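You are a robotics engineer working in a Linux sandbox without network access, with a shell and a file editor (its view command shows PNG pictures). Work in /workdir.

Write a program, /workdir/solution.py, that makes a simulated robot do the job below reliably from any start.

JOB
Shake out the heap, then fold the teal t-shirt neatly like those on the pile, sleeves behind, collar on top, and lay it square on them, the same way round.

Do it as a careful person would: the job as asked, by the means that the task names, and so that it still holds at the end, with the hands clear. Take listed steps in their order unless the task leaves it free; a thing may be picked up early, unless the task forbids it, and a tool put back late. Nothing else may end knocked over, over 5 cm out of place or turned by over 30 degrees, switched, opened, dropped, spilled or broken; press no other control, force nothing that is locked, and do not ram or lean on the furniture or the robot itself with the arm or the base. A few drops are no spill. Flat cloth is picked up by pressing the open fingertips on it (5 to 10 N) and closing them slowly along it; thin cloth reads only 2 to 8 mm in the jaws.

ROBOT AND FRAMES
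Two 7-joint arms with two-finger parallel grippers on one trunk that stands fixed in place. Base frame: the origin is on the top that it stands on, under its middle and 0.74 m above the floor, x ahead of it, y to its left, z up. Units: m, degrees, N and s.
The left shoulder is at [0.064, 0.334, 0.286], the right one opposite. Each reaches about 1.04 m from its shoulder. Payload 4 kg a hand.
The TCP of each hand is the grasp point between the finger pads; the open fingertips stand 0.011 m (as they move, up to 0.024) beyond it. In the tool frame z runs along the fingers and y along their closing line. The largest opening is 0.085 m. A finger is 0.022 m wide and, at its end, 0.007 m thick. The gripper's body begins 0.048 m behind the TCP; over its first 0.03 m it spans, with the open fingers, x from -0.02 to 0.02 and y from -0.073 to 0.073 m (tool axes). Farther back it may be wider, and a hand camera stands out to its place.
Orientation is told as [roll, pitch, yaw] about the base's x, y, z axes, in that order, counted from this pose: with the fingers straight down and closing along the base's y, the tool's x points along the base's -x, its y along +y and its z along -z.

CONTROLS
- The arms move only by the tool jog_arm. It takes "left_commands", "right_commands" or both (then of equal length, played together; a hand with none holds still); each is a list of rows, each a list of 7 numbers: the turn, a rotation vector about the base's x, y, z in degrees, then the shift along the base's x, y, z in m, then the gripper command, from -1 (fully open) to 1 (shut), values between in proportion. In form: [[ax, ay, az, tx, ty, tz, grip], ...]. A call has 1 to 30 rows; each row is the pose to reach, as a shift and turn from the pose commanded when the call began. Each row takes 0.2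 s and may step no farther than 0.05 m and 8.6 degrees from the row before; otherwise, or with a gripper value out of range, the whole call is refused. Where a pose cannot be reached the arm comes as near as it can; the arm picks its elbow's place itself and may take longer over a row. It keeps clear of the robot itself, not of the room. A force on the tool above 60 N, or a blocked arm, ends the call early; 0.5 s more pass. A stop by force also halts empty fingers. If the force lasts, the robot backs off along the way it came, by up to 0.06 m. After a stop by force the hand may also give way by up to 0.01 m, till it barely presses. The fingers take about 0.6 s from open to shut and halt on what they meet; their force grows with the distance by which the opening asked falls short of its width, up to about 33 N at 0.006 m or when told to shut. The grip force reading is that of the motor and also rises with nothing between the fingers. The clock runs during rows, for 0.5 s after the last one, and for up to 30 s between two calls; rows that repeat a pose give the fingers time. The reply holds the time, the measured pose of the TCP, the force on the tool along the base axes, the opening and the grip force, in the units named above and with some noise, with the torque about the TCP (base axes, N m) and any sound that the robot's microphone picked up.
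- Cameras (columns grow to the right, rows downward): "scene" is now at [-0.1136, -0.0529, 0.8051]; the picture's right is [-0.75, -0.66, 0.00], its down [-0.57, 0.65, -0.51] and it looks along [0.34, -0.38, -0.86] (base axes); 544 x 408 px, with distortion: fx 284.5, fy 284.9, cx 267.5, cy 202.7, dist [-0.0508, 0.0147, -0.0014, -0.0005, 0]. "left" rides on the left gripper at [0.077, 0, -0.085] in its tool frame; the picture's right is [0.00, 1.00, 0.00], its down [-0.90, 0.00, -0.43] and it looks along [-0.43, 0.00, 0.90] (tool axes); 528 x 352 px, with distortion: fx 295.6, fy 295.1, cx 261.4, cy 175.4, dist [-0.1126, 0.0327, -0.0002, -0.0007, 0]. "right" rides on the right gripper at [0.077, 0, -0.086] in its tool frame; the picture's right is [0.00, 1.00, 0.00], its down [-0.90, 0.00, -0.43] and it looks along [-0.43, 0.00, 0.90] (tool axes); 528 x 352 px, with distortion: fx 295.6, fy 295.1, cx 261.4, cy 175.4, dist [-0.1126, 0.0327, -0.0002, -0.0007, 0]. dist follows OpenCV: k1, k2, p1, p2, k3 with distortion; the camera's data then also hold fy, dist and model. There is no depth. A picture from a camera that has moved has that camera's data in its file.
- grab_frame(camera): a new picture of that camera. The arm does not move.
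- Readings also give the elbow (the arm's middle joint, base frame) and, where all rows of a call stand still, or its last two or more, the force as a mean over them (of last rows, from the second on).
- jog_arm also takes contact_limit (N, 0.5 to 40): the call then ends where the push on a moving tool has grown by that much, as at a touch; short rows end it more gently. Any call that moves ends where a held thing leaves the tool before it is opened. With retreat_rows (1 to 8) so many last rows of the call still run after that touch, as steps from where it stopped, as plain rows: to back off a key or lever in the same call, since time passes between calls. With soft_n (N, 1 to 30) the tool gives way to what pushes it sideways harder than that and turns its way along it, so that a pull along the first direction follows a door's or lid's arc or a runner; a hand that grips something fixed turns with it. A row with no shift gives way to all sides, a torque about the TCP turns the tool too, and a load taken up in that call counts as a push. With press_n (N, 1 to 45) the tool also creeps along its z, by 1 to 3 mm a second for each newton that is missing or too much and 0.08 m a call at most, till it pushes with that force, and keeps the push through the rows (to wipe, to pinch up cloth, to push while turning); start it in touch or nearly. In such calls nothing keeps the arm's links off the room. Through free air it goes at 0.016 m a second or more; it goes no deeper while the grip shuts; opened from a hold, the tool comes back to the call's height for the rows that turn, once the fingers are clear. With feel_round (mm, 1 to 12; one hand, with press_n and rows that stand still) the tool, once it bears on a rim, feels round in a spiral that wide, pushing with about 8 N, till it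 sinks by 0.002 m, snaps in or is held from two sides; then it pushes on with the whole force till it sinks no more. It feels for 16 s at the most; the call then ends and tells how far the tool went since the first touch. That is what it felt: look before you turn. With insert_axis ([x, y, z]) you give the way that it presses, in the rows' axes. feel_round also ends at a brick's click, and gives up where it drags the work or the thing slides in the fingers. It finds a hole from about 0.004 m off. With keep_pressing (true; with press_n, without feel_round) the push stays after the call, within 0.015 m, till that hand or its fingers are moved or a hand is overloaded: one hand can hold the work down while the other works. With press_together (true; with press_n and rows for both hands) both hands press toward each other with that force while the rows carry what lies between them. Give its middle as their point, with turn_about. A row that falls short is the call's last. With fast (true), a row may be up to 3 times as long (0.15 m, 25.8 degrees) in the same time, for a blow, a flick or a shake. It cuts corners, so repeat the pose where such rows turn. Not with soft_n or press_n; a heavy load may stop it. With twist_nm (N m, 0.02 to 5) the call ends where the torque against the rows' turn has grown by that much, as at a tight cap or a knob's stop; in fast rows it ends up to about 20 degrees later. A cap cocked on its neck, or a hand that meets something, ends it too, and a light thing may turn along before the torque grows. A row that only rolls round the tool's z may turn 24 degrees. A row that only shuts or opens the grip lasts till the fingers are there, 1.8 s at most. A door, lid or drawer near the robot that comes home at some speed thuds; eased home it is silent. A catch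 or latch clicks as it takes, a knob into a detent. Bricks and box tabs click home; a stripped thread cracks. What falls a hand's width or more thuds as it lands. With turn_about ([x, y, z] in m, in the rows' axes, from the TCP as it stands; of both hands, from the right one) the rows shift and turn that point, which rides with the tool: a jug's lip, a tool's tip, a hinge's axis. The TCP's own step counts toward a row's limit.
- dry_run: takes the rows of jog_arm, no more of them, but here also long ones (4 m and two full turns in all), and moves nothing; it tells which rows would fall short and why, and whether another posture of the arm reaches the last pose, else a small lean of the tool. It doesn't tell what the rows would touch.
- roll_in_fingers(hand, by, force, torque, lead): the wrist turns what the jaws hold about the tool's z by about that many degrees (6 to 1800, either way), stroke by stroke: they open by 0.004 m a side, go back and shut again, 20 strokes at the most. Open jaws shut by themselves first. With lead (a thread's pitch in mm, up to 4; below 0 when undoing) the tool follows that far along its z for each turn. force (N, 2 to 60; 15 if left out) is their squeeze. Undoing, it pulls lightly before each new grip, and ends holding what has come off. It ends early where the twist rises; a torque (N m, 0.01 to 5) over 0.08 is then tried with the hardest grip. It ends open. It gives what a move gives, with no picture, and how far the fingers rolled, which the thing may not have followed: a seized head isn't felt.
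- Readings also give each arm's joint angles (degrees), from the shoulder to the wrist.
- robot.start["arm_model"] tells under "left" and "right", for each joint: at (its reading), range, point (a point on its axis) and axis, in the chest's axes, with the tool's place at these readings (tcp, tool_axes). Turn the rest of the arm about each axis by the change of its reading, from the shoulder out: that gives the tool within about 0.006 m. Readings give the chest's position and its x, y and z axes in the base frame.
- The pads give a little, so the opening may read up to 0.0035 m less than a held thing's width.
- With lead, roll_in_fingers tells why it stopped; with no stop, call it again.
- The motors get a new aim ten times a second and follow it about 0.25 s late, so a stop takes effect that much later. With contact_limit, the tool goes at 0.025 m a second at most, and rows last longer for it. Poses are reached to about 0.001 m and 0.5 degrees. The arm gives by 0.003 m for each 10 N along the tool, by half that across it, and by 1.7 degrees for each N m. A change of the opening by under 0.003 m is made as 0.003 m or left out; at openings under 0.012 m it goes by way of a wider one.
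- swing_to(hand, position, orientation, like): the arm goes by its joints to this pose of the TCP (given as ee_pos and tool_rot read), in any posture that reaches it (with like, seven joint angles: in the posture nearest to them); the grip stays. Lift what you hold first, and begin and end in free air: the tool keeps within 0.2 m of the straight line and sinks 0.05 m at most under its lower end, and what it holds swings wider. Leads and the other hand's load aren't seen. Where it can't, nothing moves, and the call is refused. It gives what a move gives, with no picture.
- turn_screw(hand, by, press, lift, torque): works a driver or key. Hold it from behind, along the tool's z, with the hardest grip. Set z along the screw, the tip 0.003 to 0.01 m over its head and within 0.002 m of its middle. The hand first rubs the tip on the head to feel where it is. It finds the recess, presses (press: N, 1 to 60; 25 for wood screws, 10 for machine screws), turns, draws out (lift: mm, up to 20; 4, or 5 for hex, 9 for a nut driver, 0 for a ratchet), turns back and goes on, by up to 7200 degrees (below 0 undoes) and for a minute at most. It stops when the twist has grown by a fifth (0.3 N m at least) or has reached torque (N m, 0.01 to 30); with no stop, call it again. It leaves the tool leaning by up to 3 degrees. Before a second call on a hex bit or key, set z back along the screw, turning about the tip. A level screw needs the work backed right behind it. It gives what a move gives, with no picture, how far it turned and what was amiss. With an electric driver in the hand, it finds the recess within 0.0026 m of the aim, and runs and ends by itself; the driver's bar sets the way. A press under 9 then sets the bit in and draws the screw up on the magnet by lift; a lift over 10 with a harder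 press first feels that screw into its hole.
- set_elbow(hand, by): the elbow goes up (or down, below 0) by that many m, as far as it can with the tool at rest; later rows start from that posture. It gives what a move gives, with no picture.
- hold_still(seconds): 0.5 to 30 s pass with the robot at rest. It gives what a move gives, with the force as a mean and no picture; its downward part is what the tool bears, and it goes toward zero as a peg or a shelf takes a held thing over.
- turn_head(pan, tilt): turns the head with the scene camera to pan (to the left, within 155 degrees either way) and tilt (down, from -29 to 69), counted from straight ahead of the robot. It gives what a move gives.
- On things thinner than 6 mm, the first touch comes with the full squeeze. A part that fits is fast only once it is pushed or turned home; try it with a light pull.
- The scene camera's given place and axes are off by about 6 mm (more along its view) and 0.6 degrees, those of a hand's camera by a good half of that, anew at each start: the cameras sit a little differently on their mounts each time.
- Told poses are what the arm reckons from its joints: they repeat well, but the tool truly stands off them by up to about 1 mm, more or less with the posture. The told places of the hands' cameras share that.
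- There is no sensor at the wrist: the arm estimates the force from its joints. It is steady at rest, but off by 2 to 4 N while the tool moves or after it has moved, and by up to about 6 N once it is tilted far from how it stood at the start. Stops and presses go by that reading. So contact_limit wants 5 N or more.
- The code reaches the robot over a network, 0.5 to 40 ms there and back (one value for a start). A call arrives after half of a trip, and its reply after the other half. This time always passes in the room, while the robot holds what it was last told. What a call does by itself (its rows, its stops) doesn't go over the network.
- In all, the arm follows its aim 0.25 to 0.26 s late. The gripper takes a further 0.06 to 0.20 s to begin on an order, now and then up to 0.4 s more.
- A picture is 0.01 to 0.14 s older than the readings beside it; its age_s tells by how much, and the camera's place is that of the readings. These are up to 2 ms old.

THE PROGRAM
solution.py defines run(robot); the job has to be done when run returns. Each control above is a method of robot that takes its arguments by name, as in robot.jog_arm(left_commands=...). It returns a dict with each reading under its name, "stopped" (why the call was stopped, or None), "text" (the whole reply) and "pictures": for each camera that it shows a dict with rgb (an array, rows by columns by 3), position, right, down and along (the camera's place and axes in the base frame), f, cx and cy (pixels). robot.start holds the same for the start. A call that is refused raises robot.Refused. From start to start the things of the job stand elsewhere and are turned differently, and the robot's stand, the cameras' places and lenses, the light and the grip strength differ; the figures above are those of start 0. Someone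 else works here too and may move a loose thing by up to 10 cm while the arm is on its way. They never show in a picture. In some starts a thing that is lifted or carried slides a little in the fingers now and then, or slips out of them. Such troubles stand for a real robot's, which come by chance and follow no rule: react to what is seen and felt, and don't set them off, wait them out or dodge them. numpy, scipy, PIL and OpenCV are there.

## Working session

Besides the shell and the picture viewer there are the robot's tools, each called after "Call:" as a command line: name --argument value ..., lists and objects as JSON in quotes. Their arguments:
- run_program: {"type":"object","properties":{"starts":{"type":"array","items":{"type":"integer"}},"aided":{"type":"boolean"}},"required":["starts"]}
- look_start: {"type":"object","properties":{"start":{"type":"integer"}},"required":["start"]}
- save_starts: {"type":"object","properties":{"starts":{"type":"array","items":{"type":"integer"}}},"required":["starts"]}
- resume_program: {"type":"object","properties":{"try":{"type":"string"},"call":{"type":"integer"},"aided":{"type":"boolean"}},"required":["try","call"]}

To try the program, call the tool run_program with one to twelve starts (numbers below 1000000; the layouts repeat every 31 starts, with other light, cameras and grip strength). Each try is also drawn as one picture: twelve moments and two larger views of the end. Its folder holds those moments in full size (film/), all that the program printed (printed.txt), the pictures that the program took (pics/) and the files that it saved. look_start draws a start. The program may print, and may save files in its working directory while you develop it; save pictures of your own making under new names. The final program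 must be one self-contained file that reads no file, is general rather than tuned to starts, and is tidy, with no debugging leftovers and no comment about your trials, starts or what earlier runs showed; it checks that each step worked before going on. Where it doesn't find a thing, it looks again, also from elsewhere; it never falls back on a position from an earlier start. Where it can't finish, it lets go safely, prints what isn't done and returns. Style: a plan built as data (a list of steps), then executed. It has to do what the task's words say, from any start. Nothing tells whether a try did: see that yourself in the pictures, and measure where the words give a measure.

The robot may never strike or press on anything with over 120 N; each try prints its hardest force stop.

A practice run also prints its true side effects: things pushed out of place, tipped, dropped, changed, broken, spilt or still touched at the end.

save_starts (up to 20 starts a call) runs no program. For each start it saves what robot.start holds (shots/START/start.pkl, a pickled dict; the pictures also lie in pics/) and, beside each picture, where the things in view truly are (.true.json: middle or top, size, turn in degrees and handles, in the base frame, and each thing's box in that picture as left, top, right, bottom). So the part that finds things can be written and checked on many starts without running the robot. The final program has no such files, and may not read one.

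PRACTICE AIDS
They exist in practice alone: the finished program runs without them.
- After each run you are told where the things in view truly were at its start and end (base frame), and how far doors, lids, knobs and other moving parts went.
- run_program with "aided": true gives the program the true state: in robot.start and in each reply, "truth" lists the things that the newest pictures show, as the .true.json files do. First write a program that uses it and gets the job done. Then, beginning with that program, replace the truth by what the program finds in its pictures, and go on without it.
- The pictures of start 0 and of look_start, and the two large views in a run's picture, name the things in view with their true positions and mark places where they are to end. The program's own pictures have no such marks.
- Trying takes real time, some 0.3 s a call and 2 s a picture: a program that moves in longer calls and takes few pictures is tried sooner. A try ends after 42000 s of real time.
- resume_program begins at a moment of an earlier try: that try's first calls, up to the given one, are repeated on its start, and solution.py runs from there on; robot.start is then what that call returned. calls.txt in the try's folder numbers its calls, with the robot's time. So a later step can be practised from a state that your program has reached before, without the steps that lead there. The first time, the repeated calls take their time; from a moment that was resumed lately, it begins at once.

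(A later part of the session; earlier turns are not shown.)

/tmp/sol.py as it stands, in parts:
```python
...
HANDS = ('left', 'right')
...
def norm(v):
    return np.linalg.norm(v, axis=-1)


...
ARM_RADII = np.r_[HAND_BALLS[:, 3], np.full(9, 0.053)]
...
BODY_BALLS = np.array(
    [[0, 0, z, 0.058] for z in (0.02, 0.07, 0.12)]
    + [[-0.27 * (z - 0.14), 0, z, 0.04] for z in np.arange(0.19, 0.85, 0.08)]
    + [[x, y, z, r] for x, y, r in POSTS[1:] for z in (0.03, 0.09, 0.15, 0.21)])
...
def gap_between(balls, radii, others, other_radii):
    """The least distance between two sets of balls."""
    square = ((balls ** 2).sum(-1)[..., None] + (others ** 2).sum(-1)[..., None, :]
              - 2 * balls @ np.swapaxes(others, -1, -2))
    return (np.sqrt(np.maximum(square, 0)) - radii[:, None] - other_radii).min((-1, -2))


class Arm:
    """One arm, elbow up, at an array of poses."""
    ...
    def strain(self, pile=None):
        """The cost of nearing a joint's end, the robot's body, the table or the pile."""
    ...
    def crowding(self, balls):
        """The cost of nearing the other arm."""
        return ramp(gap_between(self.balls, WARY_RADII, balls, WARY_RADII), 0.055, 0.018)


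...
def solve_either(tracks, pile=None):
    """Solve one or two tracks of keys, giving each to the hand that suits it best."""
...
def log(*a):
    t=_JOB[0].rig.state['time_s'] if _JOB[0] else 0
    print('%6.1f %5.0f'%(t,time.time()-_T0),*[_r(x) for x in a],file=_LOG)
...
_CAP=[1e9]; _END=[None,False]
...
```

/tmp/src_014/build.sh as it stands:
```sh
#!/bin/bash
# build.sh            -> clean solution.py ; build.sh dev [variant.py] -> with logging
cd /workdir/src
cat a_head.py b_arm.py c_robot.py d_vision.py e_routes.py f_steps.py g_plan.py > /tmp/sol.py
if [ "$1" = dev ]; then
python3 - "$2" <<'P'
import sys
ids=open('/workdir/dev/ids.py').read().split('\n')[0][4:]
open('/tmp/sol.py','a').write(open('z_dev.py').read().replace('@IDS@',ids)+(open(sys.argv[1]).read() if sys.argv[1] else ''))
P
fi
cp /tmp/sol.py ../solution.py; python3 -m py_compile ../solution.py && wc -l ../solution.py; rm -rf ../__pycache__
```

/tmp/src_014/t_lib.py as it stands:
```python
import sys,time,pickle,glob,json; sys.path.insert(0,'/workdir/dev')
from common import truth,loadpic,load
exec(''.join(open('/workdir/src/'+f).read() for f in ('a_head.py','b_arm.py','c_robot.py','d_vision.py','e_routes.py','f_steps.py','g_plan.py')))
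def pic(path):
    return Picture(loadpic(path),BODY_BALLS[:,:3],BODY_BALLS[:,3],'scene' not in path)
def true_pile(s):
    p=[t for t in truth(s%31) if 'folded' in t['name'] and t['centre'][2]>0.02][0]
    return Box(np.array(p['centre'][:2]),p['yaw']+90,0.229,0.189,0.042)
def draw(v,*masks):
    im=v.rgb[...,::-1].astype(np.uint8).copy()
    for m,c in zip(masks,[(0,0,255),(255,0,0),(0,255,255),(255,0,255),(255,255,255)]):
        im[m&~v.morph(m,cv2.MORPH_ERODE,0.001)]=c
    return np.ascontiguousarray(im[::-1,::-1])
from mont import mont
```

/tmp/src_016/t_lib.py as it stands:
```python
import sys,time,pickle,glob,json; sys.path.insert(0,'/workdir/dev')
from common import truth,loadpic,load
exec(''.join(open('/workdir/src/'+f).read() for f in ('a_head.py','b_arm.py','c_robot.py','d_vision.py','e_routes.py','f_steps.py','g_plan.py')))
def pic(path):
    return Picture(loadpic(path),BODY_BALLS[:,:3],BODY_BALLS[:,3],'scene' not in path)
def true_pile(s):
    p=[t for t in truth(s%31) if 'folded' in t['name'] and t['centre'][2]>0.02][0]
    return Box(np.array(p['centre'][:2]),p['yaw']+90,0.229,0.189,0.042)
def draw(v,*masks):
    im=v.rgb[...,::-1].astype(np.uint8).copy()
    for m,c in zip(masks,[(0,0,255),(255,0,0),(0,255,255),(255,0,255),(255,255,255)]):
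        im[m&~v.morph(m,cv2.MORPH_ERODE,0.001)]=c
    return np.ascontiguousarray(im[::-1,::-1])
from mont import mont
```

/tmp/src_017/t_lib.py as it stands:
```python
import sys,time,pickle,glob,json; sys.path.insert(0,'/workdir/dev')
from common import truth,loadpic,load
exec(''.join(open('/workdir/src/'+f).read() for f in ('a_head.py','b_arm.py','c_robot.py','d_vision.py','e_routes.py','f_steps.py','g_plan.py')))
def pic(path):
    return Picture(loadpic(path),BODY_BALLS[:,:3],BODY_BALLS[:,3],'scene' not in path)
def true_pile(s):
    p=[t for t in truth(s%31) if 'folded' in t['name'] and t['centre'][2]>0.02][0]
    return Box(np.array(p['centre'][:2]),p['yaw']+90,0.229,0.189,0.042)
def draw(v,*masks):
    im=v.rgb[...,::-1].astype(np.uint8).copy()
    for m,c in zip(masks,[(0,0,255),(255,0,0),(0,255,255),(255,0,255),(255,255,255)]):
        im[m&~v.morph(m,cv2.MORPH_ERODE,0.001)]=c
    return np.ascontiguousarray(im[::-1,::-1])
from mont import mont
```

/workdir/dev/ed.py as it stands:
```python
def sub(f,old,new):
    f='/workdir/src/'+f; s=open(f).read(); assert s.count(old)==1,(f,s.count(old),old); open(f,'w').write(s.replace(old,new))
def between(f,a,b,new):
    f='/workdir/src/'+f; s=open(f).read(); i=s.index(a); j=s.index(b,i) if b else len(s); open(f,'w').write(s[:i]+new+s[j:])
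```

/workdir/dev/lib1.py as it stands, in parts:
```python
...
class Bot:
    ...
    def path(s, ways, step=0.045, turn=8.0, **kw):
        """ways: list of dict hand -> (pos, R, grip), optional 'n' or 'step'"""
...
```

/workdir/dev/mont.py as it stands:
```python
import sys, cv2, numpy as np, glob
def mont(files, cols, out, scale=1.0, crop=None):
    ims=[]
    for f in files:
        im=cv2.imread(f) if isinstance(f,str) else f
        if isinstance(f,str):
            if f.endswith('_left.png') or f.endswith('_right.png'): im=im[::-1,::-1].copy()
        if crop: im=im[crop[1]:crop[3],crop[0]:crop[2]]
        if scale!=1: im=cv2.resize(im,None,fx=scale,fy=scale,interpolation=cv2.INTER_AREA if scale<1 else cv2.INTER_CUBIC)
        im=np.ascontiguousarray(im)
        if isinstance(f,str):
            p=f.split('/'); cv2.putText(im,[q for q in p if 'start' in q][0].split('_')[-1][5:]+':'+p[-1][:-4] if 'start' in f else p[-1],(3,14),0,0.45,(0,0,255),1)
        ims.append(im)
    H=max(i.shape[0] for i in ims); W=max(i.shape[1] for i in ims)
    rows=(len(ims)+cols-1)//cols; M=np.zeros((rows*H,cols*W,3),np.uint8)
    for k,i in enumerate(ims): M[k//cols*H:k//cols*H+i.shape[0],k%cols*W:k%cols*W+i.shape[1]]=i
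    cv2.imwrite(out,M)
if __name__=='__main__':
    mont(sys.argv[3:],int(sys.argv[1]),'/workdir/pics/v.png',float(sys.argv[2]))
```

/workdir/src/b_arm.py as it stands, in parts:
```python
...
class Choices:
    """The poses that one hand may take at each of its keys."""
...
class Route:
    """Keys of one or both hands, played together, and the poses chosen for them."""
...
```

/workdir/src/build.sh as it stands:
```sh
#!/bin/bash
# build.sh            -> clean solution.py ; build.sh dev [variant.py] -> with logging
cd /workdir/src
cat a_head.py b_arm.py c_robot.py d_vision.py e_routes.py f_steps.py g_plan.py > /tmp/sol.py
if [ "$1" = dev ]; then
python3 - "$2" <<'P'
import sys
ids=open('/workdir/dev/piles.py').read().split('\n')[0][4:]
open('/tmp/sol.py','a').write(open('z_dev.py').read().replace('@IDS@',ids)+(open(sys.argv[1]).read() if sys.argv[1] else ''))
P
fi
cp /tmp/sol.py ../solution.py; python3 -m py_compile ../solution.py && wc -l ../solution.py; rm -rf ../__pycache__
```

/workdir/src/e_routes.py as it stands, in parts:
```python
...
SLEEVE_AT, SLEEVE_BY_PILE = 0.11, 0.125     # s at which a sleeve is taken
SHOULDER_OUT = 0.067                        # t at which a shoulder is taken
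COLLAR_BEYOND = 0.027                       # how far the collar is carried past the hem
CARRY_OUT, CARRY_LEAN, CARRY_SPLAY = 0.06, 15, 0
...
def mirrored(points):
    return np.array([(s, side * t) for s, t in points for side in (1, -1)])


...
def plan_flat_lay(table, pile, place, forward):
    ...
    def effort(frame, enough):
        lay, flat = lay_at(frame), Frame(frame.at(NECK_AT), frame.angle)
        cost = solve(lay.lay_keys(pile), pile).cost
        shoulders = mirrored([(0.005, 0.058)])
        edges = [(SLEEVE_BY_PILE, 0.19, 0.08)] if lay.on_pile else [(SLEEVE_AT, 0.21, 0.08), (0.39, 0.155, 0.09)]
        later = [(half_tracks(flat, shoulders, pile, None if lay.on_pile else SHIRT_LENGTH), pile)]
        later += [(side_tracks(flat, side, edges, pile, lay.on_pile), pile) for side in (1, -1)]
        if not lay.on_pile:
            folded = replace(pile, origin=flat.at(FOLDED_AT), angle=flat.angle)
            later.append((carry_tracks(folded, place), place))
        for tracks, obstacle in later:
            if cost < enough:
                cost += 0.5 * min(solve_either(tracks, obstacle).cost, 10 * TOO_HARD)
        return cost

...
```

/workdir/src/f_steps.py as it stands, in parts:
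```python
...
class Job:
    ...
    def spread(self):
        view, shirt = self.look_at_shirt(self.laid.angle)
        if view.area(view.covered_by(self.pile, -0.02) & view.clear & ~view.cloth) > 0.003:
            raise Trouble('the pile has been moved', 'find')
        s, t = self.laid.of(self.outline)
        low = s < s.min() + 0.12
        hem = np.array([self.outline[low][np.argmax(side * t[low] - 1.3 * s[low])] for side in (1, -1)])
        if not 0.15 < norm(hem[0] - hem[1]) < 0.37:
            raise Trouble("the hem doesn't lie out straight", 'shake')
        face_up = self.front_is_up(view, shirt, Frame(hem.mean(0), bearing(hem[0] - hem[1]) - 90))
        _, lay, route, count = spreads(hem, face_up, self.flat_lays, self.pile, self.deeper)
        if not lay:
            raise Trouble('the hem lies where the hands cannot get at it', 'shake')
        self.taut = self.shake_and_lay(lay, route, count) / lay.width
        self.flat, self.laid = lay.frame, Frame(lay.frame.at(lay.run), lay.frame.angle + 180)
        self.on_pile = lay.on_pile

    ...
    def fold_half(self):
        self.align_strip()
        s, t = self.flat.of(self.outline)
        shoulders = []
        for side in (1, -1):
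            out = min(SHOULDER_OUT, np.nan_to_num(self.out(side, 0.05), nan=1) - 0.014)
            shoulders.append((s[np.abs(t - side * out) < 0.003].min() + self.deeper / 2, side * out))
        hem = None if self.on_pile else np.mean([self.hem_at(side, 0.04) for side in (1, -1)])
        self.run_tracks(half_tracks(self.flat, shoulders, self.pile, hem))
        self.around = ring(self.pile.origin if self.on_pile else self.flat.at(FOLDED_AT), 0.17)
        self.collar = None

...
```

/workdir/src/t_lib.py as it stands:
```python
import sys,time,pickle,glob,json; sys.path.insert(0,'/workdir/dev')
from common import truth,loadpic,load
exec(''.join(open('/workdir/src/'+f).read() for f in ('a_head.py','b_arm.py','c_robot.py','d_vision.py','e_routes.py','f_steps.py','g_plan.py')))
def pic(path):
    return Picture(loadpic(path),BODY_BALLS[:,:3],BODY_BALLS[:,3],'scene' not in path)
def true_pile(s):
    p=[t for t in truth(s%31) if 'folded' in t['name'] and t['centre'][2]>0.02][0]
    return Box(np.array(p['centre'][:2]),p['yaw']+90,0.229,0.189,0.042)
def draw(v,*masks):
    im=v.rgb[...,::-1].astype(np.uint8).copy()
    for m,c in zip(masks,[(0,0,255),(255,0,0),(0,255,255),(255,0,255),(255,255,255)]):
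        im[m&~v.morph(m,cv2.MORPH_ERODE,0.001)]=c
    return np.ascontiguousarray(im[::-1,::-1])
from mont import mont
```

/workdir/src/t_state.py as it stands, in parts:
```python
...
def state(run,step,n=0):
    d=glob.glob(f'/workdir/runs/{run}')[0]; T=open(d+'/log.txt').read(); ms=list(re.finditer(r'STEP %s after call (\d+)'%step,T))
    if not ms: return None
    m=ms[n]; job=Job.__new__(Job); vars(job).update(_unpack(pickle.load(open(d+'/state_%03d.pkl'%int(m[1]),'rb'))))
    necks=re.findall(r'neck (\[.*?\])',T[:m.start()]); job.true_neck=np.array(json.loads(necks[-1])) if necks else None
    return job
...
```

```bash
cd /workdir/src; cat > /tmp/h.py <<'P'
import sys; sys.path.insert(0,'/workdir/src')
from t_state import *
import t_lib
def terms(a):
    body=gap_between(a.balls[...,:-1,:],ARM_RADII[:-1],BODY_BALLS[:,:3],BODY_BALLS[:,3])
    return 'span %.2f bend %.0f twist %.0f rad %.2f body %.3f'%(a.span,a.bend,a.twist,a.radius,body)
job=state('023_start225','half')
def rt(tracks,firm=True):
    route=solve_either(tracks,job.pile); print('%.1f'%route.cost,[(h[0],p[1,:2].round(3).tolist(),round(p[1,3]),round(norm(p[:,4:]).max()),round(np.abs(Arm(h,p).twist).max())) for h,p in route.poses.items()])
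    if job.deeper==0:
      for i in range(10):
        A={h:Arm(h,route.poses[h][i]) for h in HANDS}
        print(i,*['%s %.1f %s |'%(route.poses[h][i,3:].round(),A[h].strain(job.pile),terms(A[h])) for h in HANDS],'%.1f'%A['left'].crowding(A['right'].balls))
job.run_tracks=rt
for d in (0,0.02,0.04,0.06):
    job.deeper=d; job.fold_half()
print(job.flat,job.flat_lays,job.pile,job.table)
P
export OMP_NUM_THREADS=1 OPENBLAS_NUM_THREADS=1; python3 /tmp/h.py; grep "outline\|truth" ../runs/023_start225/log.txt | tail -12 | cut -c1-200; cd ..; python3 dev/mont.py 3 1.2 runs/023_start225/v0[567]*.png
```

```text
119.7 [('l', [0.14, 0.075], 267, 22, 82), ('r', [0.157, -0.024], 297, 50, 121)]
0 [267.   0.   6.] 0.0 span 0.30 bend 38 twist -23 rad 0.24 body 0.059 | [297.  14. -27.] 0.3 span 0.28 bend 36 twist -108 rad 0.24 body 0.059 | 0.8
1 [267.   0.   0.] 0.5 span 0.27 bend 10 twist -20 rad 0.27 body 0.046 | [297.   8. -16.] 1.0 span 0.26 bend 16 twist -121 rad 0.26 body 0.052 | 50.4
2 [267.   0.   0.] 0.1 span 0.29 bend 22 twist -27 rad 0.27 body 0.056 | [297.  16. -31.] 0.9 span 0.26 bend 35 twist -98 rad 0.26 body 0.053 | 0.8
3 [267.   0.   0.] 0.0 span 0.34 bend 35 twist -45 rad 0.31 body 0.057 | [297.  23. -44.] 0.0 span 0.36 bend 55 twist -76 rad 0.36 body 0.050 | 0.0
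4 [267.   0.   0.] 0.0 span 0.40 bend 43 twist -59 rad 0.37 body 0.056 | [297.  23. -44.] 0.0 span 0.47 bend 63 twist -74 rad 0.46 body 0.048 | 0.0
5 [267.  -7.   8.] 0.0 span 0.42 bend 29 twist -73 rad 0.40 body 0.054 | [297.  16. -31.] 0.0 span 0.57 bend 62 twist -84 rad 0.57 body 0.044 | 0.0
6 [267.  -7.   8.] 0.0 span 0.47 bend 29 twist -78 rad 0.47 body 0.049 | [297.  16. -31.] 0.0 span 0.65 bend 68 twist -82 rad 0.65 body 0.035 | 0.0
7 [267.  -7.   8.] 0.0 span 0.47 bend 29 twist -78 rad 0.47 body 0.049 | [297.  16. -31.] 0.0 span 0.65 bend 68 twist -82 rad 0.65 body 0.035 | 0.0
8 [267.  -7.   8.] 0.0 span 0.50 bend 33 twist -79 rad 0.50 body 0.048 | [297.  16. -31.] 0.3 span 0.68 bend 74 twist -82 rad 0.68 body 0.030 | 0.0
9 [267. -15.  16.] 0.0 span 0.49 bend 39 twist -82 rad 0.45 body 0.055 | [297.  -2. -35.] 0.0 span 0.61 bend 55 twist -89 rad 0.59 body 0.047 | 0.0
72.6 [('l', [0.149, 0.077], 267, 11, 79), ('r', [0.165, -0.022], 297, 50, 107)]
58.7 [('l', [0.159, 0.079], 267, 11, 78), ('r', [0.175, -0.019], 297, 50, 106)]
44.4 [('l', [0.169, 0.081], 267, 11, 78), ('r', [0.185, -0.017], 297, 50, 105)]
Frame(origin=array([0.13085983, 0.02391802]), angle=np.float64(12.152922629456977)) {True: Lay(frame=Frame(origin=array([0.10585196, 0.04059661]), angle=np.float64(8.4088784724768)), forward=True, drop=0.43, run=0.43, width=0.305, narrowed=inf, on_pile=False, cost=np.float64(24.689305928235388)), False: Lay(frame=Frame(origin=array([0.57122794, 0.2277468 ]), angle=np.float64(-151.59112152752323)), forward=False, drop=0.43, run=0.43, width=0.305, narrowed=inf, on_pile=False, cost=np.float64(18.527173180135122))} Box(origin=array([ 0.47848609, -0.2298545 ]), angle=np.float64(-91.5911215275232), length=np.float64(0.21465741714075295), width=np.float64(0.17898562362095366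), top=np.float64(0.04090002741556081)) Box(origin=array([ 0.165, -0.015]), angle=np.float64(0.0), length=np.float64(0.8699999999999637), width=np.float64(0.7799999999999834), top=0.0)
 151.4  1220    truth own [[0.532, 0.26, 0.019], [0.574, -0.035, 0.016], [0.297, -0.151, 0.008], [0.186, 0.281, 0.008]] neck [0.139, 0.037, 0.002] top 0.024 open 0.96
 151.4  1220    outline s -0.001 0.438 0.03:-114/102 0.06:-153/171 0.12:-216/233 0.18:-178/204 0.24:-149/157 0.30:-152/153 0.36:-156/150 0.40:-156/149
 188.8  1369    truth own [[0.56, 0.135, 0.006], [0.575, -0.037, 0.016], [0.303, -0.154, 0.008], [0.259, -0.053, 0.017]] neck [0.141, 0.019, 0.002] top 0.028 open 0.68
 188.8  1369    outline s -0.001 0.441 0.03:-125/45 0.06:-157/49 0.12:-216/51 0.18:-183/57 0.24:-157/63 0.30:-155/67 0.36:-157/73 0.40:-157/75
 223.1  1520    truth own [[0.562, 0.135, 0.008], [0.556, 0.102, 0.016], [0.257, 0.12, 0.018], [0.252, 0.002, 0.018]] neck [0.142, 0.021, 0.002] top 0.032 open 0.45
 223.1  1520    outline s 0.002 0.442 0.03:-74/48 0.06:-78/50 0.12:-80/65 0.18:-82/60 0.24:-81/62 0.30:-82/67 0.36:-80/72 0.40:-81/75
 223.1  1520    outline s -0.0 0.443 0.03:-57/66 0.06:-61/67 0.12:-66/77 0.18:-70/72 0.24:-72/72 0.30:-75/73 0.36:-75/77 0.40:-78/77
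 223.1  1520    outline s -0.0 0.443 0.03:-57/66 0.06:-61/67 0.12:-66/77 0.18:-70/72 0.24:-72/72 0.30:-75/73 0.36:-75/77 0.40:-78/77
 223.1  1520    outline s 0.0 0.442 0.03:-62/60 0.06:-66/62 0.12:-69/75 0.18:-73/69 0.24:-74/70 0.30:-75/73 0.36:-75/77 0.40:-77/79
 225.7  1523    outline s 0.0 0.442 0.03:-62/61 0.06:-66/62 0.12:-69/75 0.18:-73/69 0.24:-74/70 0.30:-75/73 0.36:-75/77 0.40:-77/79
 227.8  1524    outline s 0.0 0.442 0.03:-62/61 0.06:-66/62 0.12:-69/75 0.18:-73/69 0.24:-74/70 0.30:-75/73 0.36:-75/77 0.40:-77/79
 229.8  1526    outline s 0.0 0.442 0.03:-62/61 0.06:-66/62 0.12:-69/75 0.18:-73/69 0.24:-74/70 0.30:-75/73 0.36:-75/77 0.40:-77/79
```

View /workdir/pics/v.png

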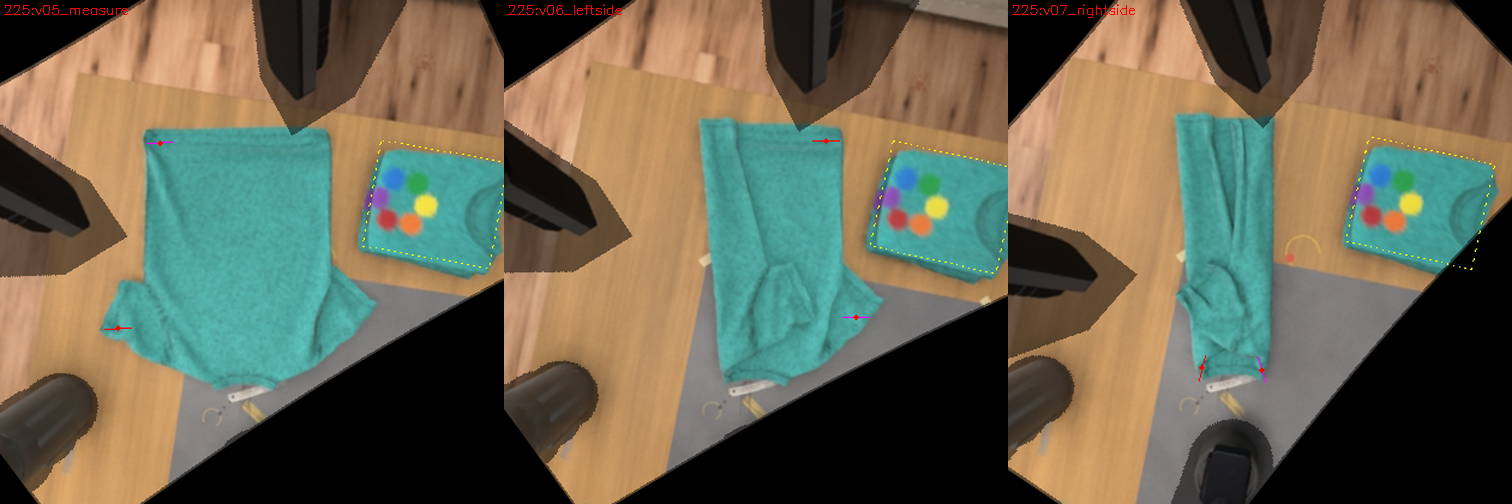

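```bash
cd /workdir/src; PYTHONPATH=../dev python3 - <<'P'
from ed import *
f='f_steps.py'
sub(f,"""            out = min(SHOULDER_OUT, np.nan_to_num(self.out(side, 0.05), nan=1) - 0.014)
""","""            edge = np.nan_to_num(self.out(side, 0.05), nan=1)
            out = min(np.clip(edge - 0.014, *SHOULDERS_OUT), edge - 0.004)
""")
sub(f,"& ~view.cloth) > 0.003","& ~view.cloth) > 0.0045")
f='e_routes.py'
sub(f,"SHOULDER_OUT = 0.067                        # t at which a shoulder is taken","SHOULDERS_OUT = 0.057, 0.067                # t at which a shoulder is taken, least and most")
sub(f,"mirrored([(0.005, 0.058)])","mirrored([(0.005, SHOULDERS_OUT[0])])")
P
cat > v12.py <<'P'
_V={10:dict(CARRY_SPLAY=20),20:dict(CARRY_SPLAY=20),13:dict(CARRY_SPLAY=20)}
def variant(s):
    globals().update(_V.get(s,{})); log('variant',s,_V.get(s))
_CAP[0]=640
P
export OMP_NUM_THREADS=1 OPENBLAS_NUM_THREADS=1; python3 /tmp/h.py | head -1; ./build.sh dev v12.py
```

```text
80.4 [('l', [0.15, 0.086], 297, 11, 51), ('r', [0.162, -0.028], 297, 35, 119)]
1877 ../solution.py
```

```bash
cd /workdir/src; export OMP_NUM_THREADS=1 OPENBLAS_NUM_THREADS=1; python3 /tmp/h.py | head -14
```

```text
80.4 [('l', [0.15, 0.086], 297, 11, 51), ('r', [0.162, -0.028], 297, 35, 119)]
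0 [297.  -3.   5.] 0.1 span 0.30 bend 37 twist 8 rad 0.23 body 0.059 | [297.  11. -21.] 0.0 span 0.30 bend 35 twist -113 rad 0.25 body 0.059 | 0.8
1 [297.   0.   0.] 0.8 span 0.27 bend 9 twist 7 rad 0.26 body 0.054 | [297.   8. -16.] 1.9 span 0.26 bend 16 twist -119 rad 0.26 body 0.052 | 31.6
2 [297.   0.   0.] 0.2 span 0.28 bend 21 twist 0 rad 0.27 body 0.056 | [297.  16. -31.] 0.8 span 0.27 bend 35 twist -97 rad 0.26 body 0.053 | 0.5
3 [297.   3.  10.] 0.0 span 0.31 bend 30 twist -27 rad 0.28 body 0.058 | [297.  16. -31.] 0.0 span 0.36 bend 43 twist -90 rad 0.35 body 0.054 | 0.0
4 [297.  -5.  10.] 0.0 span 0.35 bend 29 twist -35 rad 0.31 body 0.058 | [297.  16. -31.] 0.0 span 0.47 bend 53 twist -86 rad 0.45 body 0.051 | 0.0
5 [297.  -5.  10.] 0.0 span 0.42 bend 32 twist -45 rad 0.40 body 0.054 | [297.  -2. -35.] 0.0 span 0.48 bend 37 twist -91 rad 0.47 body 0.049 | 0.0
6 [297.  -5.  10.] 0.0 span 0.47 bend 31 twist -49 rad 0.46 body 0.049 | [297.  -2. -35.] 0.0 span 0.55 bend 39 twist -89 rad 0.55 body 0.042 | 0.0
7 [297.  -5.  10.] 0.0 span 0.47 bend 31 twist -49 rad 0.46 body 0.049 | [297.  -2. -35.] 0.0 span 0.55 bend 39 twist -89 rad 0.55 body 0.042 | 0.0
8 [297.  -5.  10.] 0.0 span 0.50 bend 35 twist -51 rad 0.49 body 0.048 | [297.  -2. -35.] 0.0 span 0.58 bend 43 twist -89 rad 0.58 body 0.040 | 0.0
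9 [297.  -5.  10.] 0.0 span 0.54 bend 55 twist -51 rad 0.49 body 0.053 | [297.  -2. -35.] 0.0 span 0.60 bend 55 twist -89 rad 0.58 body 0.047 | 0.0
50.5 [('l', [0.16, 0.088], 282, 11, 67), ('r', [0.172, -0.026], 297, 35, 105)]
13.6 [('l', [0.17, 0.091], 102, 11, 168), ('r', [0.181, -0.023], 282, 11, 143)]
7.4 [('l', [0.179, 0.093], 102, 11, 165), ('r', [0.191, -0.021], 282, 11, 141)]
```

```bash
cd /workdir/src; PYTHONPATH=../dev python3 - <<'P'
from ed import *
f='b_arm.py'
between(f,"    options = []\n    for hand in keys:","        choices, alone = zip(*pick)",'''    def cheapest_first(picks):
        return sorted(picks, key=lambda pick: sum(chain[0] for _, chain in pick))

    options = []
    for hand in keys:
        skews = (-1, -0.5, 0, 0.5, 1) if any(key.slack for key in keys[hand]) else (0,)
        sides = [[Choices(hand, keys[hand], turn, skew, pile) for skew in skews] for turn in turns]
        options.append([[(choice, choice.best()) for choice in side] for side in sides])
    best = Route(keys, {}, np.inf)
    for pick in cheapest_first(pick for sides in itertools.product(*options)
                               for pick in cheapest_first(itertools.product(*sides))[:7]):
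''')
P
export OMP_NUM_THREADS=1 OPENBLAS_NUM_THREADS=1; python3 /tmp/h.py | head -14;  ./build.sh dev v12.py; time timeout 500 python3 t_mock.py 3 8 16 21 29 30 19 22
```

```text
6.4 [('l', [0.15, 0.086], 87, 11, 157), ('r', [0.162, -0.028], 282, 11, 146)]
0 [87.  0.  6.] 0.7 span 0.30 bend 38 twist 154 rad 0.23 body 0.059 | [282.   1.  -6.] 0.4 span 0.35 bend 40 twist -146 rad 0.29 body 0.059 | 0.0
1 [87.  0.  0.] 1.5 span 0.27 bend 9 twist 157 rad 0.26 body 0.054 | [282.   1.  -6.] 0.4 span 0.29 bend 8 twist -146 rad 0.29 body 0.053 | 0.2
2 [87. 11. -1.] 0.3 span 0.32 bend 32 twist 139 rad 0.30 body 0.055 | [282.   2. -11.] 0.2 span 0.30 bend 16 twist -137 rad 0.29 body 0.056 | 0.1
3 [87.  8.  7.] 0.0 span 0.34 bend 38 twist 122 rad 0.31 body 0.057 | [282.   2. -11.] 0.0 span 0.39 bend 32 twist -127 rad 0.36 body 0.056 | 0.0
4 [87.  8.  7.] 0.0 span 0.41 bend 48 twist 111 rad 0.38 body 0.056 | [282.   2. -11.] 0.0 span 0.47 bend 44 twist -119 rad 0.45 body 0.054 | 0.0
5 [87.  8.  7.] 0.0 span 0.49 bend 53 twist 103 rad 0.47 body 0.051 | [282.  -6.  -9.] 0.0 span 0.53 bend 41 twist -117 rad 0.52 body 0.049 | 0.0
6 [87.  8.  7.] 0.0 span 0.54 bend 54 twist 99 rad 0.54 body 0.046 | [282.  -6.  -9.] 0.0 span 0.59 bend 44 twist -113 rad 0.59 body 0.043 | 0.0
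7 [87.  8.  7.] 0.0 span 0.54 bend 54 twist 99 rad 0.54 body 0.046 | [282.  -6.  -9.] 0.0 span 0.59 bend 44 twist -113 rad 0.59 body 0.043 | 0.0
8 [87.  8.  7.] 0.0 span 0.57 bend 58 twist 98 rad 0.57 body 0.044 | [282.  -6.  -9.] 0.0 span 0.63 bend 49 twist -112 rad 0.62 body 0.040 | 0.0
9 [87.  8.  7.] 0.0 span 0.61 bend 77 twist 98 rad 0.57 body 0.049 | [282.  -6.  -9.] 0.0 span 0.66 bend 67 twist -112 rad 0.62 body 0.045 | 0.0
6.0 [('l', [0.16, 0.088], 87, 11, 155), ('r', [0.172, -0.026], 282, 11, 144)]
13.6 [('l', [0.17, 0.091], 102, 11, 168), ('r', [0.181, -0.023], 282, 11, 143)]
7.4 [('l', [0.179, 0.093], 102, 11, 165), ('r', [0.191, -0.021], 282, 11, 141)]
1881 ../solution.py
3 t 337.3 routes 0.0 12.4 23.0 0.7 0.6 47.4 
      MOCK strain l,r,crowd ([0.4, 19.4, 0.8], 4, 5, 'half', 'span 0.48 bend 56 twist 135 rad 0.48 body 0.004 own 0.312 low 0.052') 
      MOCK strain l,r,crowd ([0.4, 19.4, 0.8], 0, 4, 'half', 'span 0.48 bend 56 twist 135 rad 0.48 body 0.004 own 0.312 low 0.052') 
      MOCK strain l,r,crowd ([0.3, 10.8, 0.5], 0, 19, 'half', 'span 0.48 bend 56 twist 135 rad 0.48 body 0.008 own 0.306 low 0.066')
8 t 344.3 routes 0.0 1.4 7.7 0.7 1.2 6.5 13.4
16 t 320.8 routes 0.0 12.9 22.6 0.4 0.2 8.3 
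      MOCK strain l,r,crowd ([0.3, 0.0, 13.5], 4, 5, 'spread', 'span 0.68 bend 75 twist -112 rad 0.68 body 0.032 own 0.558 low 0.058') 
      MOCK strain l,r,crowd ([0.3, 0.0, 13.5], 0, 5, 'spread', 'span 0.68 bend 75 twist -112 rad 0.68 body 0.032 own 0.558 low 0.058')
21 t 342.1 routes 0.0 6.8 17.3 0.0 0.0 14.0 
      MOCK strain l,r,crowd ([0.1, 10.7, 0.5], 3, 5, 'half', 'span 0.34 bend 27 twist -23 rad 0.33 body 0.007 own 0.213 low 0.097')
29 t 418.9 routes 0.3 3.2 4.5 0.0 0.2 8.5 0.2 31.7 0.0
30 t 353.6 routes 0.0 7.9 3.8 1.3 2.5 5.9 32.1
19 t 368.2 routes 0.9 1.8 23.7 0.9 0.8 6.5 21.9 
      MOCK strain l,r,crowd ([0.0, 0.8, 4.5], 4, 5, 'spread', 'span 0.34 bend 35 twist -131 rad 0.34 body 0.018 own 0.203 low 0.055') 
      MOCK strain l,r,crowd ([0.0, 0.8, 4.5], 0, 4, 'spread', 'span 0.34 bend 35 twist -131 rad 0.34 body 0.018 own 0.203 low 0.055')
22 t 349.0 routes 0.0 2.5 7.5 0.6 0.7 9.8 12.8
real	3m18.678s
user	6m10.735s
sys	0m4.934s
```

Call:
run_program --starts '[253,256,258,261,268,270,251,264,274,267,277,262]' --aided true

```text
start 253: the program ran to its end; ended at 392 s after 132 calls; force stops 0; side effects: none; picture: runs/024_start253/film.png
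truly, at the start (base frame, m): teal t-shirt middle [0.587, 0.054, 0.031], its own corners (two of the hem, then the upper outer ends) [[0.573, 0.13, 0.001], [0.589, 0.059, 0.002], [0.491, -0.006, 0.001], [0.657, 0.114, 0.001]], the middle of its top edge [0.571, -0.033, 0.005], 21% lying open; folded teal t-shirt middle [0.596, -0.239, 0.031], turned 180.0 degrees; folded teal t-shirt middle [0.586, -0.238, 0.01], turned 177.0 degrees
truly, at the end (base frame, m): teal t-shirt middle [0.591, -0.227, 0.058], its own corners (two of the hem, then the upper outer ends) [[0.634, -0.323, 0.054], [0.54, -0.316, 0.047], [0.586, -0.291, 0.048], [0.61, -0.249, 0.061]], the middle of its top edge [0.594, -0.338, 0.049], 28% lying open; folded teal t-shirt middle [0.596, -0.239, 0.031], turned 180.0 degrees; folded teal t-shirt middle [0.587, -0.238, 0.01], turned 177.0 degrees

start 256: the program ran to its end; ended at 364 s after 126 calls; force stops 0; side effects: none; picture: runs/024_start256/film.png
truly, at the start (base frame, m): teal t-shirt middle [0.497, 0.089, 0.031], its own corners (two of the hem, then the upper outer ends) [[0.483, 0.166, 0.001], [0.499, 0.095, 0.002], [0.401, 0.029, 0.001], [0.567, 0.15, 0.001]], the middle of its top edge [0.481, 0.002, 0.005], 20% lying open; folded teal t-shirt middle [0.472, -0.235, 0.031], turned 179.0 degrees; folded teal t-shirt middle [0.462, -0.233, 0.01], turned 176.0 degrees
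truly, at the end (base frame, m): teal t-shirt middle [0.47, -0.228, 0.055], its own corners (two of the hem, then the upper outer ends) [[0.477, -0.317, 0.063], [0.439, -0.33, 0.052], [0.526, -0.279, 0.051], [0.43, -0.276, 0.057]], the middle of its top edge [0.456, -0.335, 0.053], 26% lying open; folded teal t-shirt middle [0.472, -0.235, 0.031], turned 179.0 degrees; folded teal t-shirt middle [0.462, -0.233, 0.01], turned 176.0 degrees

start 258: the program ran to its end; ended at 375 s after 133 calls; force stops 0; side effects: none; picture: runs/024_start258/film.png
truly, at the start (base frame, m): teal t-shirt middle [0.426, 0.065, 0.031], its own corners (two of the hem, then the upper outer ends) [[0.404, 0.14, 0.001], [0.428, 0.071, 0.002], [0.337, -0.005, 0.001], [0.49, 0.133, 0.001]], the middle of its top edge [0.419, -0.023, 0.005], 20% lying open; folded teal t-shirt middle [0.454, -0.237, 0.031], turned -179.0 degrees; folded teal t-shirt middle [0.445, -0.236, 0.01], turned 179.0 degrees
truly, at the end (base frame, m): teal t-shirt middle [0.447, -0.225, 0.057], its own corners (two of the hem, then the upper outer ends) [[0.483, -0.309, 0.062], [0.433, -0.3, 0.069], [0.4, -0.239, 0.051], [0.433, -0.26, 0.074]], the middle of its top edge [0.43, -0.325, 0.043], 25% lying open; folded teal t-shirt middle [0.454, -0.237, 0.031], turned -179.0 degrees; folded teal t-shirt middle [0.445, -0.236, 0.01], turned 179.0 degrees

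start 261: the program ran to its end; ended at 386 s after 130 calls; force stops 0; side effects: none; picture: runs/024_start261/film.png
truly, at the start (base frame, m): teal t-shirt middle [0.509, 0.074, 0.031], its own corners (two of the hem, then the upper outer ends) [[0.5, 0.151, 0.001], [0.511, 0.079, 0.002], [0.409, 0.02, 0.001], [0.583, 0.13, 0.001]], the middle of its top edge [0.488, -0.012, 0.005], 20% lying open; folded teal t-shirt middle [0.578, -0.238, 0.031], turned -179.0 degrees; folded teal t-shirt middle [0.569, -0.237, 0.01], turned 178.0 degrees
truly, at the end (base frame, m): teal t-shirt middle [0.57, -0.223, 0.056], its own corners (two of the hem, then the upper outer ends) [[0.603, -0.314, 0.067], [0.531, -0.302, 0.062], [0.607, -0.263, 0.051], [0.573, -0.296, 0.056]], the middle of its top edge [0.558, -0.33, 0.058], 26% lying open; folded teal t-shirt middle [0.578, -0.238, 0.031], turned -179.0 degrees; folded teal t-shirt middle [0.569, -0.237, 0.01], turned 178.0 degrees

start 268: the program ran to its end; ended at 369 s after 128 calls; force stops 0; side effects: none; picture: runs/024_start268/film.png
truly, at the start (base frame, m): teal t-shirt middle [0.489, 0.089, 0.031], its own corners (two of the hem, then the upper outer ends) [[0.467, 0.164, 0.001], [0.491, 0.095, 0.002], [0.4, 0.019, 0.001], [0.553, 0.157, 0.001]], the middle of its top edge [0.482, 0.001, 0.005], 20% lying open; folded teal t-shirt middle [0.424, -0.227, 0.031], turned -171.0 degrees; folded teal t-shirt middle [0.422, -0.229, 0.01], turned -173.0 degrees
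truly, at the end (base frame, m): teal t-shirt middle [0.418, -0.213, 0.057], its own corners (two of the hem, then the upper outer ends) [[0.456, -0.313, 0.054], [0.42, -0.292, 0.056], [0.456, -0.231, 0.052], [0.38, -0.238, 0.066]], the middle of its top edge [0.429, -0.317, 0.057], 25% lying open; folded teal t-shirt middle [0.424, -0.227, 0.031], turned -171.0 degrees; folded teal t-shirt middle [0.422, -0.229, 0.01], turned -173.0 degrees

start 270: the program ran to its end; ended at 365 s after 131 calls; force stops 0; side effects: none; picture: runs/024_start270/film.png
truly, at the start (base frame, m): teal t-shirt middle [0.607, 0.056, 0.031], its own corners (two of the hem, then the upper outer ends) [[0.61, 0.134, 0.001], [0.61, 0.061, 0.002], [0.5, 0.018, 0.001], [0.688, 0.1, 0.001]], the middle of its top edge [0.572, -0.025, 0.005], 20% lying open; folded teal t-shirt middle [0.459, -0.221, 0.031], turned -172.0 degrees; folded teal t-shirt middle [0.456, -0.223, 0.01], turned -175.0 degrees
truly, at the end (base frame, m): teal t-shirt middle [0.455, -0.215, 0.059], its own corners (two of the hem, then the upper outer ends) [[0.504, -0.292, 0.05], [0.433, -0.309, 0.052], [0.479, -0.241, 0.051], [0.472, -0.261, 0.073]], the middle of its top edge [0.455, -0.311, 0.046], 25% lying open; folded teal t-shirt middle [0.459, -0.221, 0.031], turned -172.0 degrees; folded teal t-shirt middle [0.456, -0.223, 0.01], turned -175.0 degrees

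start 251: the program ran to its end; ended at 334 s after 119 calls; force stops 0; side effects: none; picture: runs/024_start251/film.png
truly, at the start (base frame, m): teal t-shirt middle [0.18, 0.149, 0.031], its own corners (two of the hem, then the upper outer ends) [[0.12, 0.198, 0.001], [0.178, 0.155, 0.002], [0.147, 0.041, 0.001], [0.194, 0.241, 0.001]], the middle of its top edge [0.225, 0.073, 0.005], 20% lying open; folded teal t-shirt middle [0.32, -0.06, 0.031], turned -126.0 degrees; folded teal t-shirt middle [0.32, -0.063, 0.01], turned -129.0 degrees
truly, at the end (base frame, m): teal t-shirt middle [0.312, -0.054, 0.057], its own corners (two of the hem, then the upper outer ends) [[0.378, -0.075, 0.05], [0.371, -0.085, 0.052], [0.356, -0.027, 0.061], [0.319, -0.117, 0.056]], the middle of its top edge [0.395, -0.135, 0.05], 25% lying open

start 264: the program ran to its end; ended at 337 s after 118 calls; force stops 0; side effects: none; picture: runs/024_start264/film.png
truly, at the start (base frame, m): teal t-shirt middle [0.142, 0.108, 0.031], its own corners (two of the hem, then the upper outer ends) [[0.086, 0.162, 0.001], [0.141, 0.114, 0.002], [0.099, 0.003, 0.001], [0.164, 0.198, 0.001]], the middle of its top edge [0.179, 0.028, 0.005], 20% lying open; folded teal t-shirt middle [0.372, -0.097, 0.031], turned -142.0 degrees; folded teal t-shirt middle [0.36, -0.106, 0.01], turned -145.0 degrees
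truly, at the end (base frame, m): teal t-shirt middle [0.359, -0.082, 0.058], its own corners (two of the hem, then the upper outer ends) [[0.384, -0.12, 0.069], [0.401, -0.136, 0.062], [0.312, -0.1, 0.063], [0.442, 0.005, 0.004]], the middle of its top edge [0.413, -0.161, 0.055], 24% lying open

start 274: the program ran to its end; ended at 645 s after 219 calls; force stops 0; side effects: none; picture: runs/024_start274/film.png
truly, at the start (base frame, m): teal t-shirt middle [0.157, 0.122, 0.031], its own corners (two of the hem, then the upper outer ends) [[0.12, 0.19, 0.001], [0.157, 0.128, 0.002], [0.084, 0.035, 0.001], [0.205, 0.201, 0.001]], the middle of its top edge [0.168, 0.034, 0.005], 20% lying open; folded teal t-shirt middle [0.349, -0.104, 0.031], turned -127.0 degrees; folded teal t-shirt middle [0.348, -0.108, 0.01], turned -130.0 degrees
truly, at the end (base frame, m): teal t-shirt middle [0.3, -0.042, 0.028], its own corners (two of the hem, then the upper outer ends) [[0.467, -0.154, 0.062], [0.418, -0.187, 0.065], [0.113, -0.038, 0.025], [0.369, 0.12, 0.01]], the middle of its top edge [0.165, 0.089, 0.003], 62% lying open; folded teal t-shirt middle [0.365, -0.115, 0.031], turned -130.0 degrees; folded teal t-shirt middle [0.355, -0.115, 0.01], turned -134.0 degrees

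start 267: the program ran to its end; ended at 368 s after 128 calls; force stops 0; side effects: none; picture: runs/024_start267/film.png
truly, at the start (base frame, m): teal t-shirt middle [0.424, -0.28, 0.031], its own corners (two of the hem, then the upper outer ends) [[0.483, -0.229, 0.001], [0.429, -0.279, 0.002], [0.323, -0.228, 0.001], [0.512, -0.309, 0.001]], the middle of its top edge [0.341, -0.31, 0.005], 20% lying open; folded teal t-shirt middle [0.223, -0.47, 0.031], turned 131.0 degrees; folded teal t-shirt middle [0.216, -0.46, 0.01], turned 128.0 degrees
truly, at the end (base frame, m): teal t-shirt middle [0.224, -0.463, 0.055], its own corners (two of the hem, then the upper outer ends) [[0.188, -0.562, 0.05], [0.136, -0.48, 0.049], [0.216, -0.514, 0.056], [0.165, -0.476, 0.061]], the middle of its top edge [0.15, -0.534, 0.043], 27% lying open; folded teal t-shirt middle [0.223, -0.47, 0.031], turned 131.0 degrees; folded teal t-shirt middle [0.216, -0.46, 0.01], turned 128.0 degrees

start 277: the program ran to its end; ended at 406 s after 137 calls; force stops 0; side effects: none; picture: runs/024_start277/film.png
truly, at the start (base frame, m): teal t-shirt middle [0.423, -0.352, 0.031], its own corners (two of the hem, then the upper outer ends) [[0.486, -0.305, 0.001], [0.429, -0.351, 0.002], [0.327, -0.293, 0.001], [0.509, -0.387, 0.001]], the middle of its top edge [0.339, -0.376, 0.005], 21% lying open; folded teal t-shirt middle [0.217, -0.526, 0.031], turned 137.0 degrees; folded teal t-shirt middle [0.212, -0.52, 0.01], turned 134.0 degrees
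truly, at the end (base frame, m): teal t-shirt middle [0.225, -0.523, 0.056], its own corners (two of the hem, then the upper outer ends) [[0.2, -0.613, 0.051], [0.145, -0.582, 0.05], [0.171, -0.451, 0.052], [0.235, -0.556, 0.058]], the middle of its top edge [0.169, -0.605, 0.043], 26% lying open; folded teal t-shirt middle [0.228, -0.532, 0.031], turned 144.0 degrees; folded teal t-shirt middle [0.226, -0.532, 0.01], turned 144.0 degrees

start 262: the program ran to its end; ended at 442 s after 191 calls; force stops 0; side effects: none; picture: runs/024_start262/film.png
truly, at the start (base frame, m): teal t-shirt middle [0.206, 0.43, 0.031], its own corners (two of the hem, then the upper outer ends) [[0.128, 0.426, 0.001], [0.201, 0.433, 0.002], [0.253, 0.327, 0.001], [0.154, 0.507, 0.001]], the middle of its top edge [0.29, 0.403, 0.005], 20% lying open; folded teal t-shirt middle [0.476, 0.386, 0.031], turned -91.0 degrees; folded teal t-shirt middle [0.474, 0.376, 0.01], turned -93.0 degrees; green rinsing cup middle [0.45, -0.285, 0.03], turned -90.0 degrees; red class paint pot middle [0.38, -0.292, 0.022], turned -90.0 degrees; white class paint pot middle [0.32, -0.292, 0.022], turned -90.0 degrees; black class paint pot middle [0.26, -0.292, 0.022], turned -90.0 degrees
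truly, at the end (base frame, m): teal t-shirt middle [0.456, 0.376, 0.055], its own corners (two of the hem, then the upper outer ends) [[0.584, 0.431, 0.043], [0.567, 0.358, 0.051], [0.448, 0.426, 0.05], [0.471, 0.325, 0.059]], the middle of its top edge [0.564, 0.367, 0.056], 26% lying open; folded teal t-shirt middle [0.476, 0.386, 0.031], turned -91.0 degrees; folded teal t-shirt middle [0.474, 0.376, 0.01], turned -93.0 degrees
Giving up, as I can't make out a folded shirt. Not done: find the heap and the pile; undo a fold that went wrong; shake out the heap; have the pile where it stood; lay the shirt out face down; see that it lies flat; fold one side and its sleeve onto the back; fold the other side onto the back; tuck in what sticks out; fold it in half, collar on top; have the pile within reach of both hands; see that it has the pile's size; lay it square on the pile; see that it lies square on the pile; leave the pile where it stood; take the hands away
```

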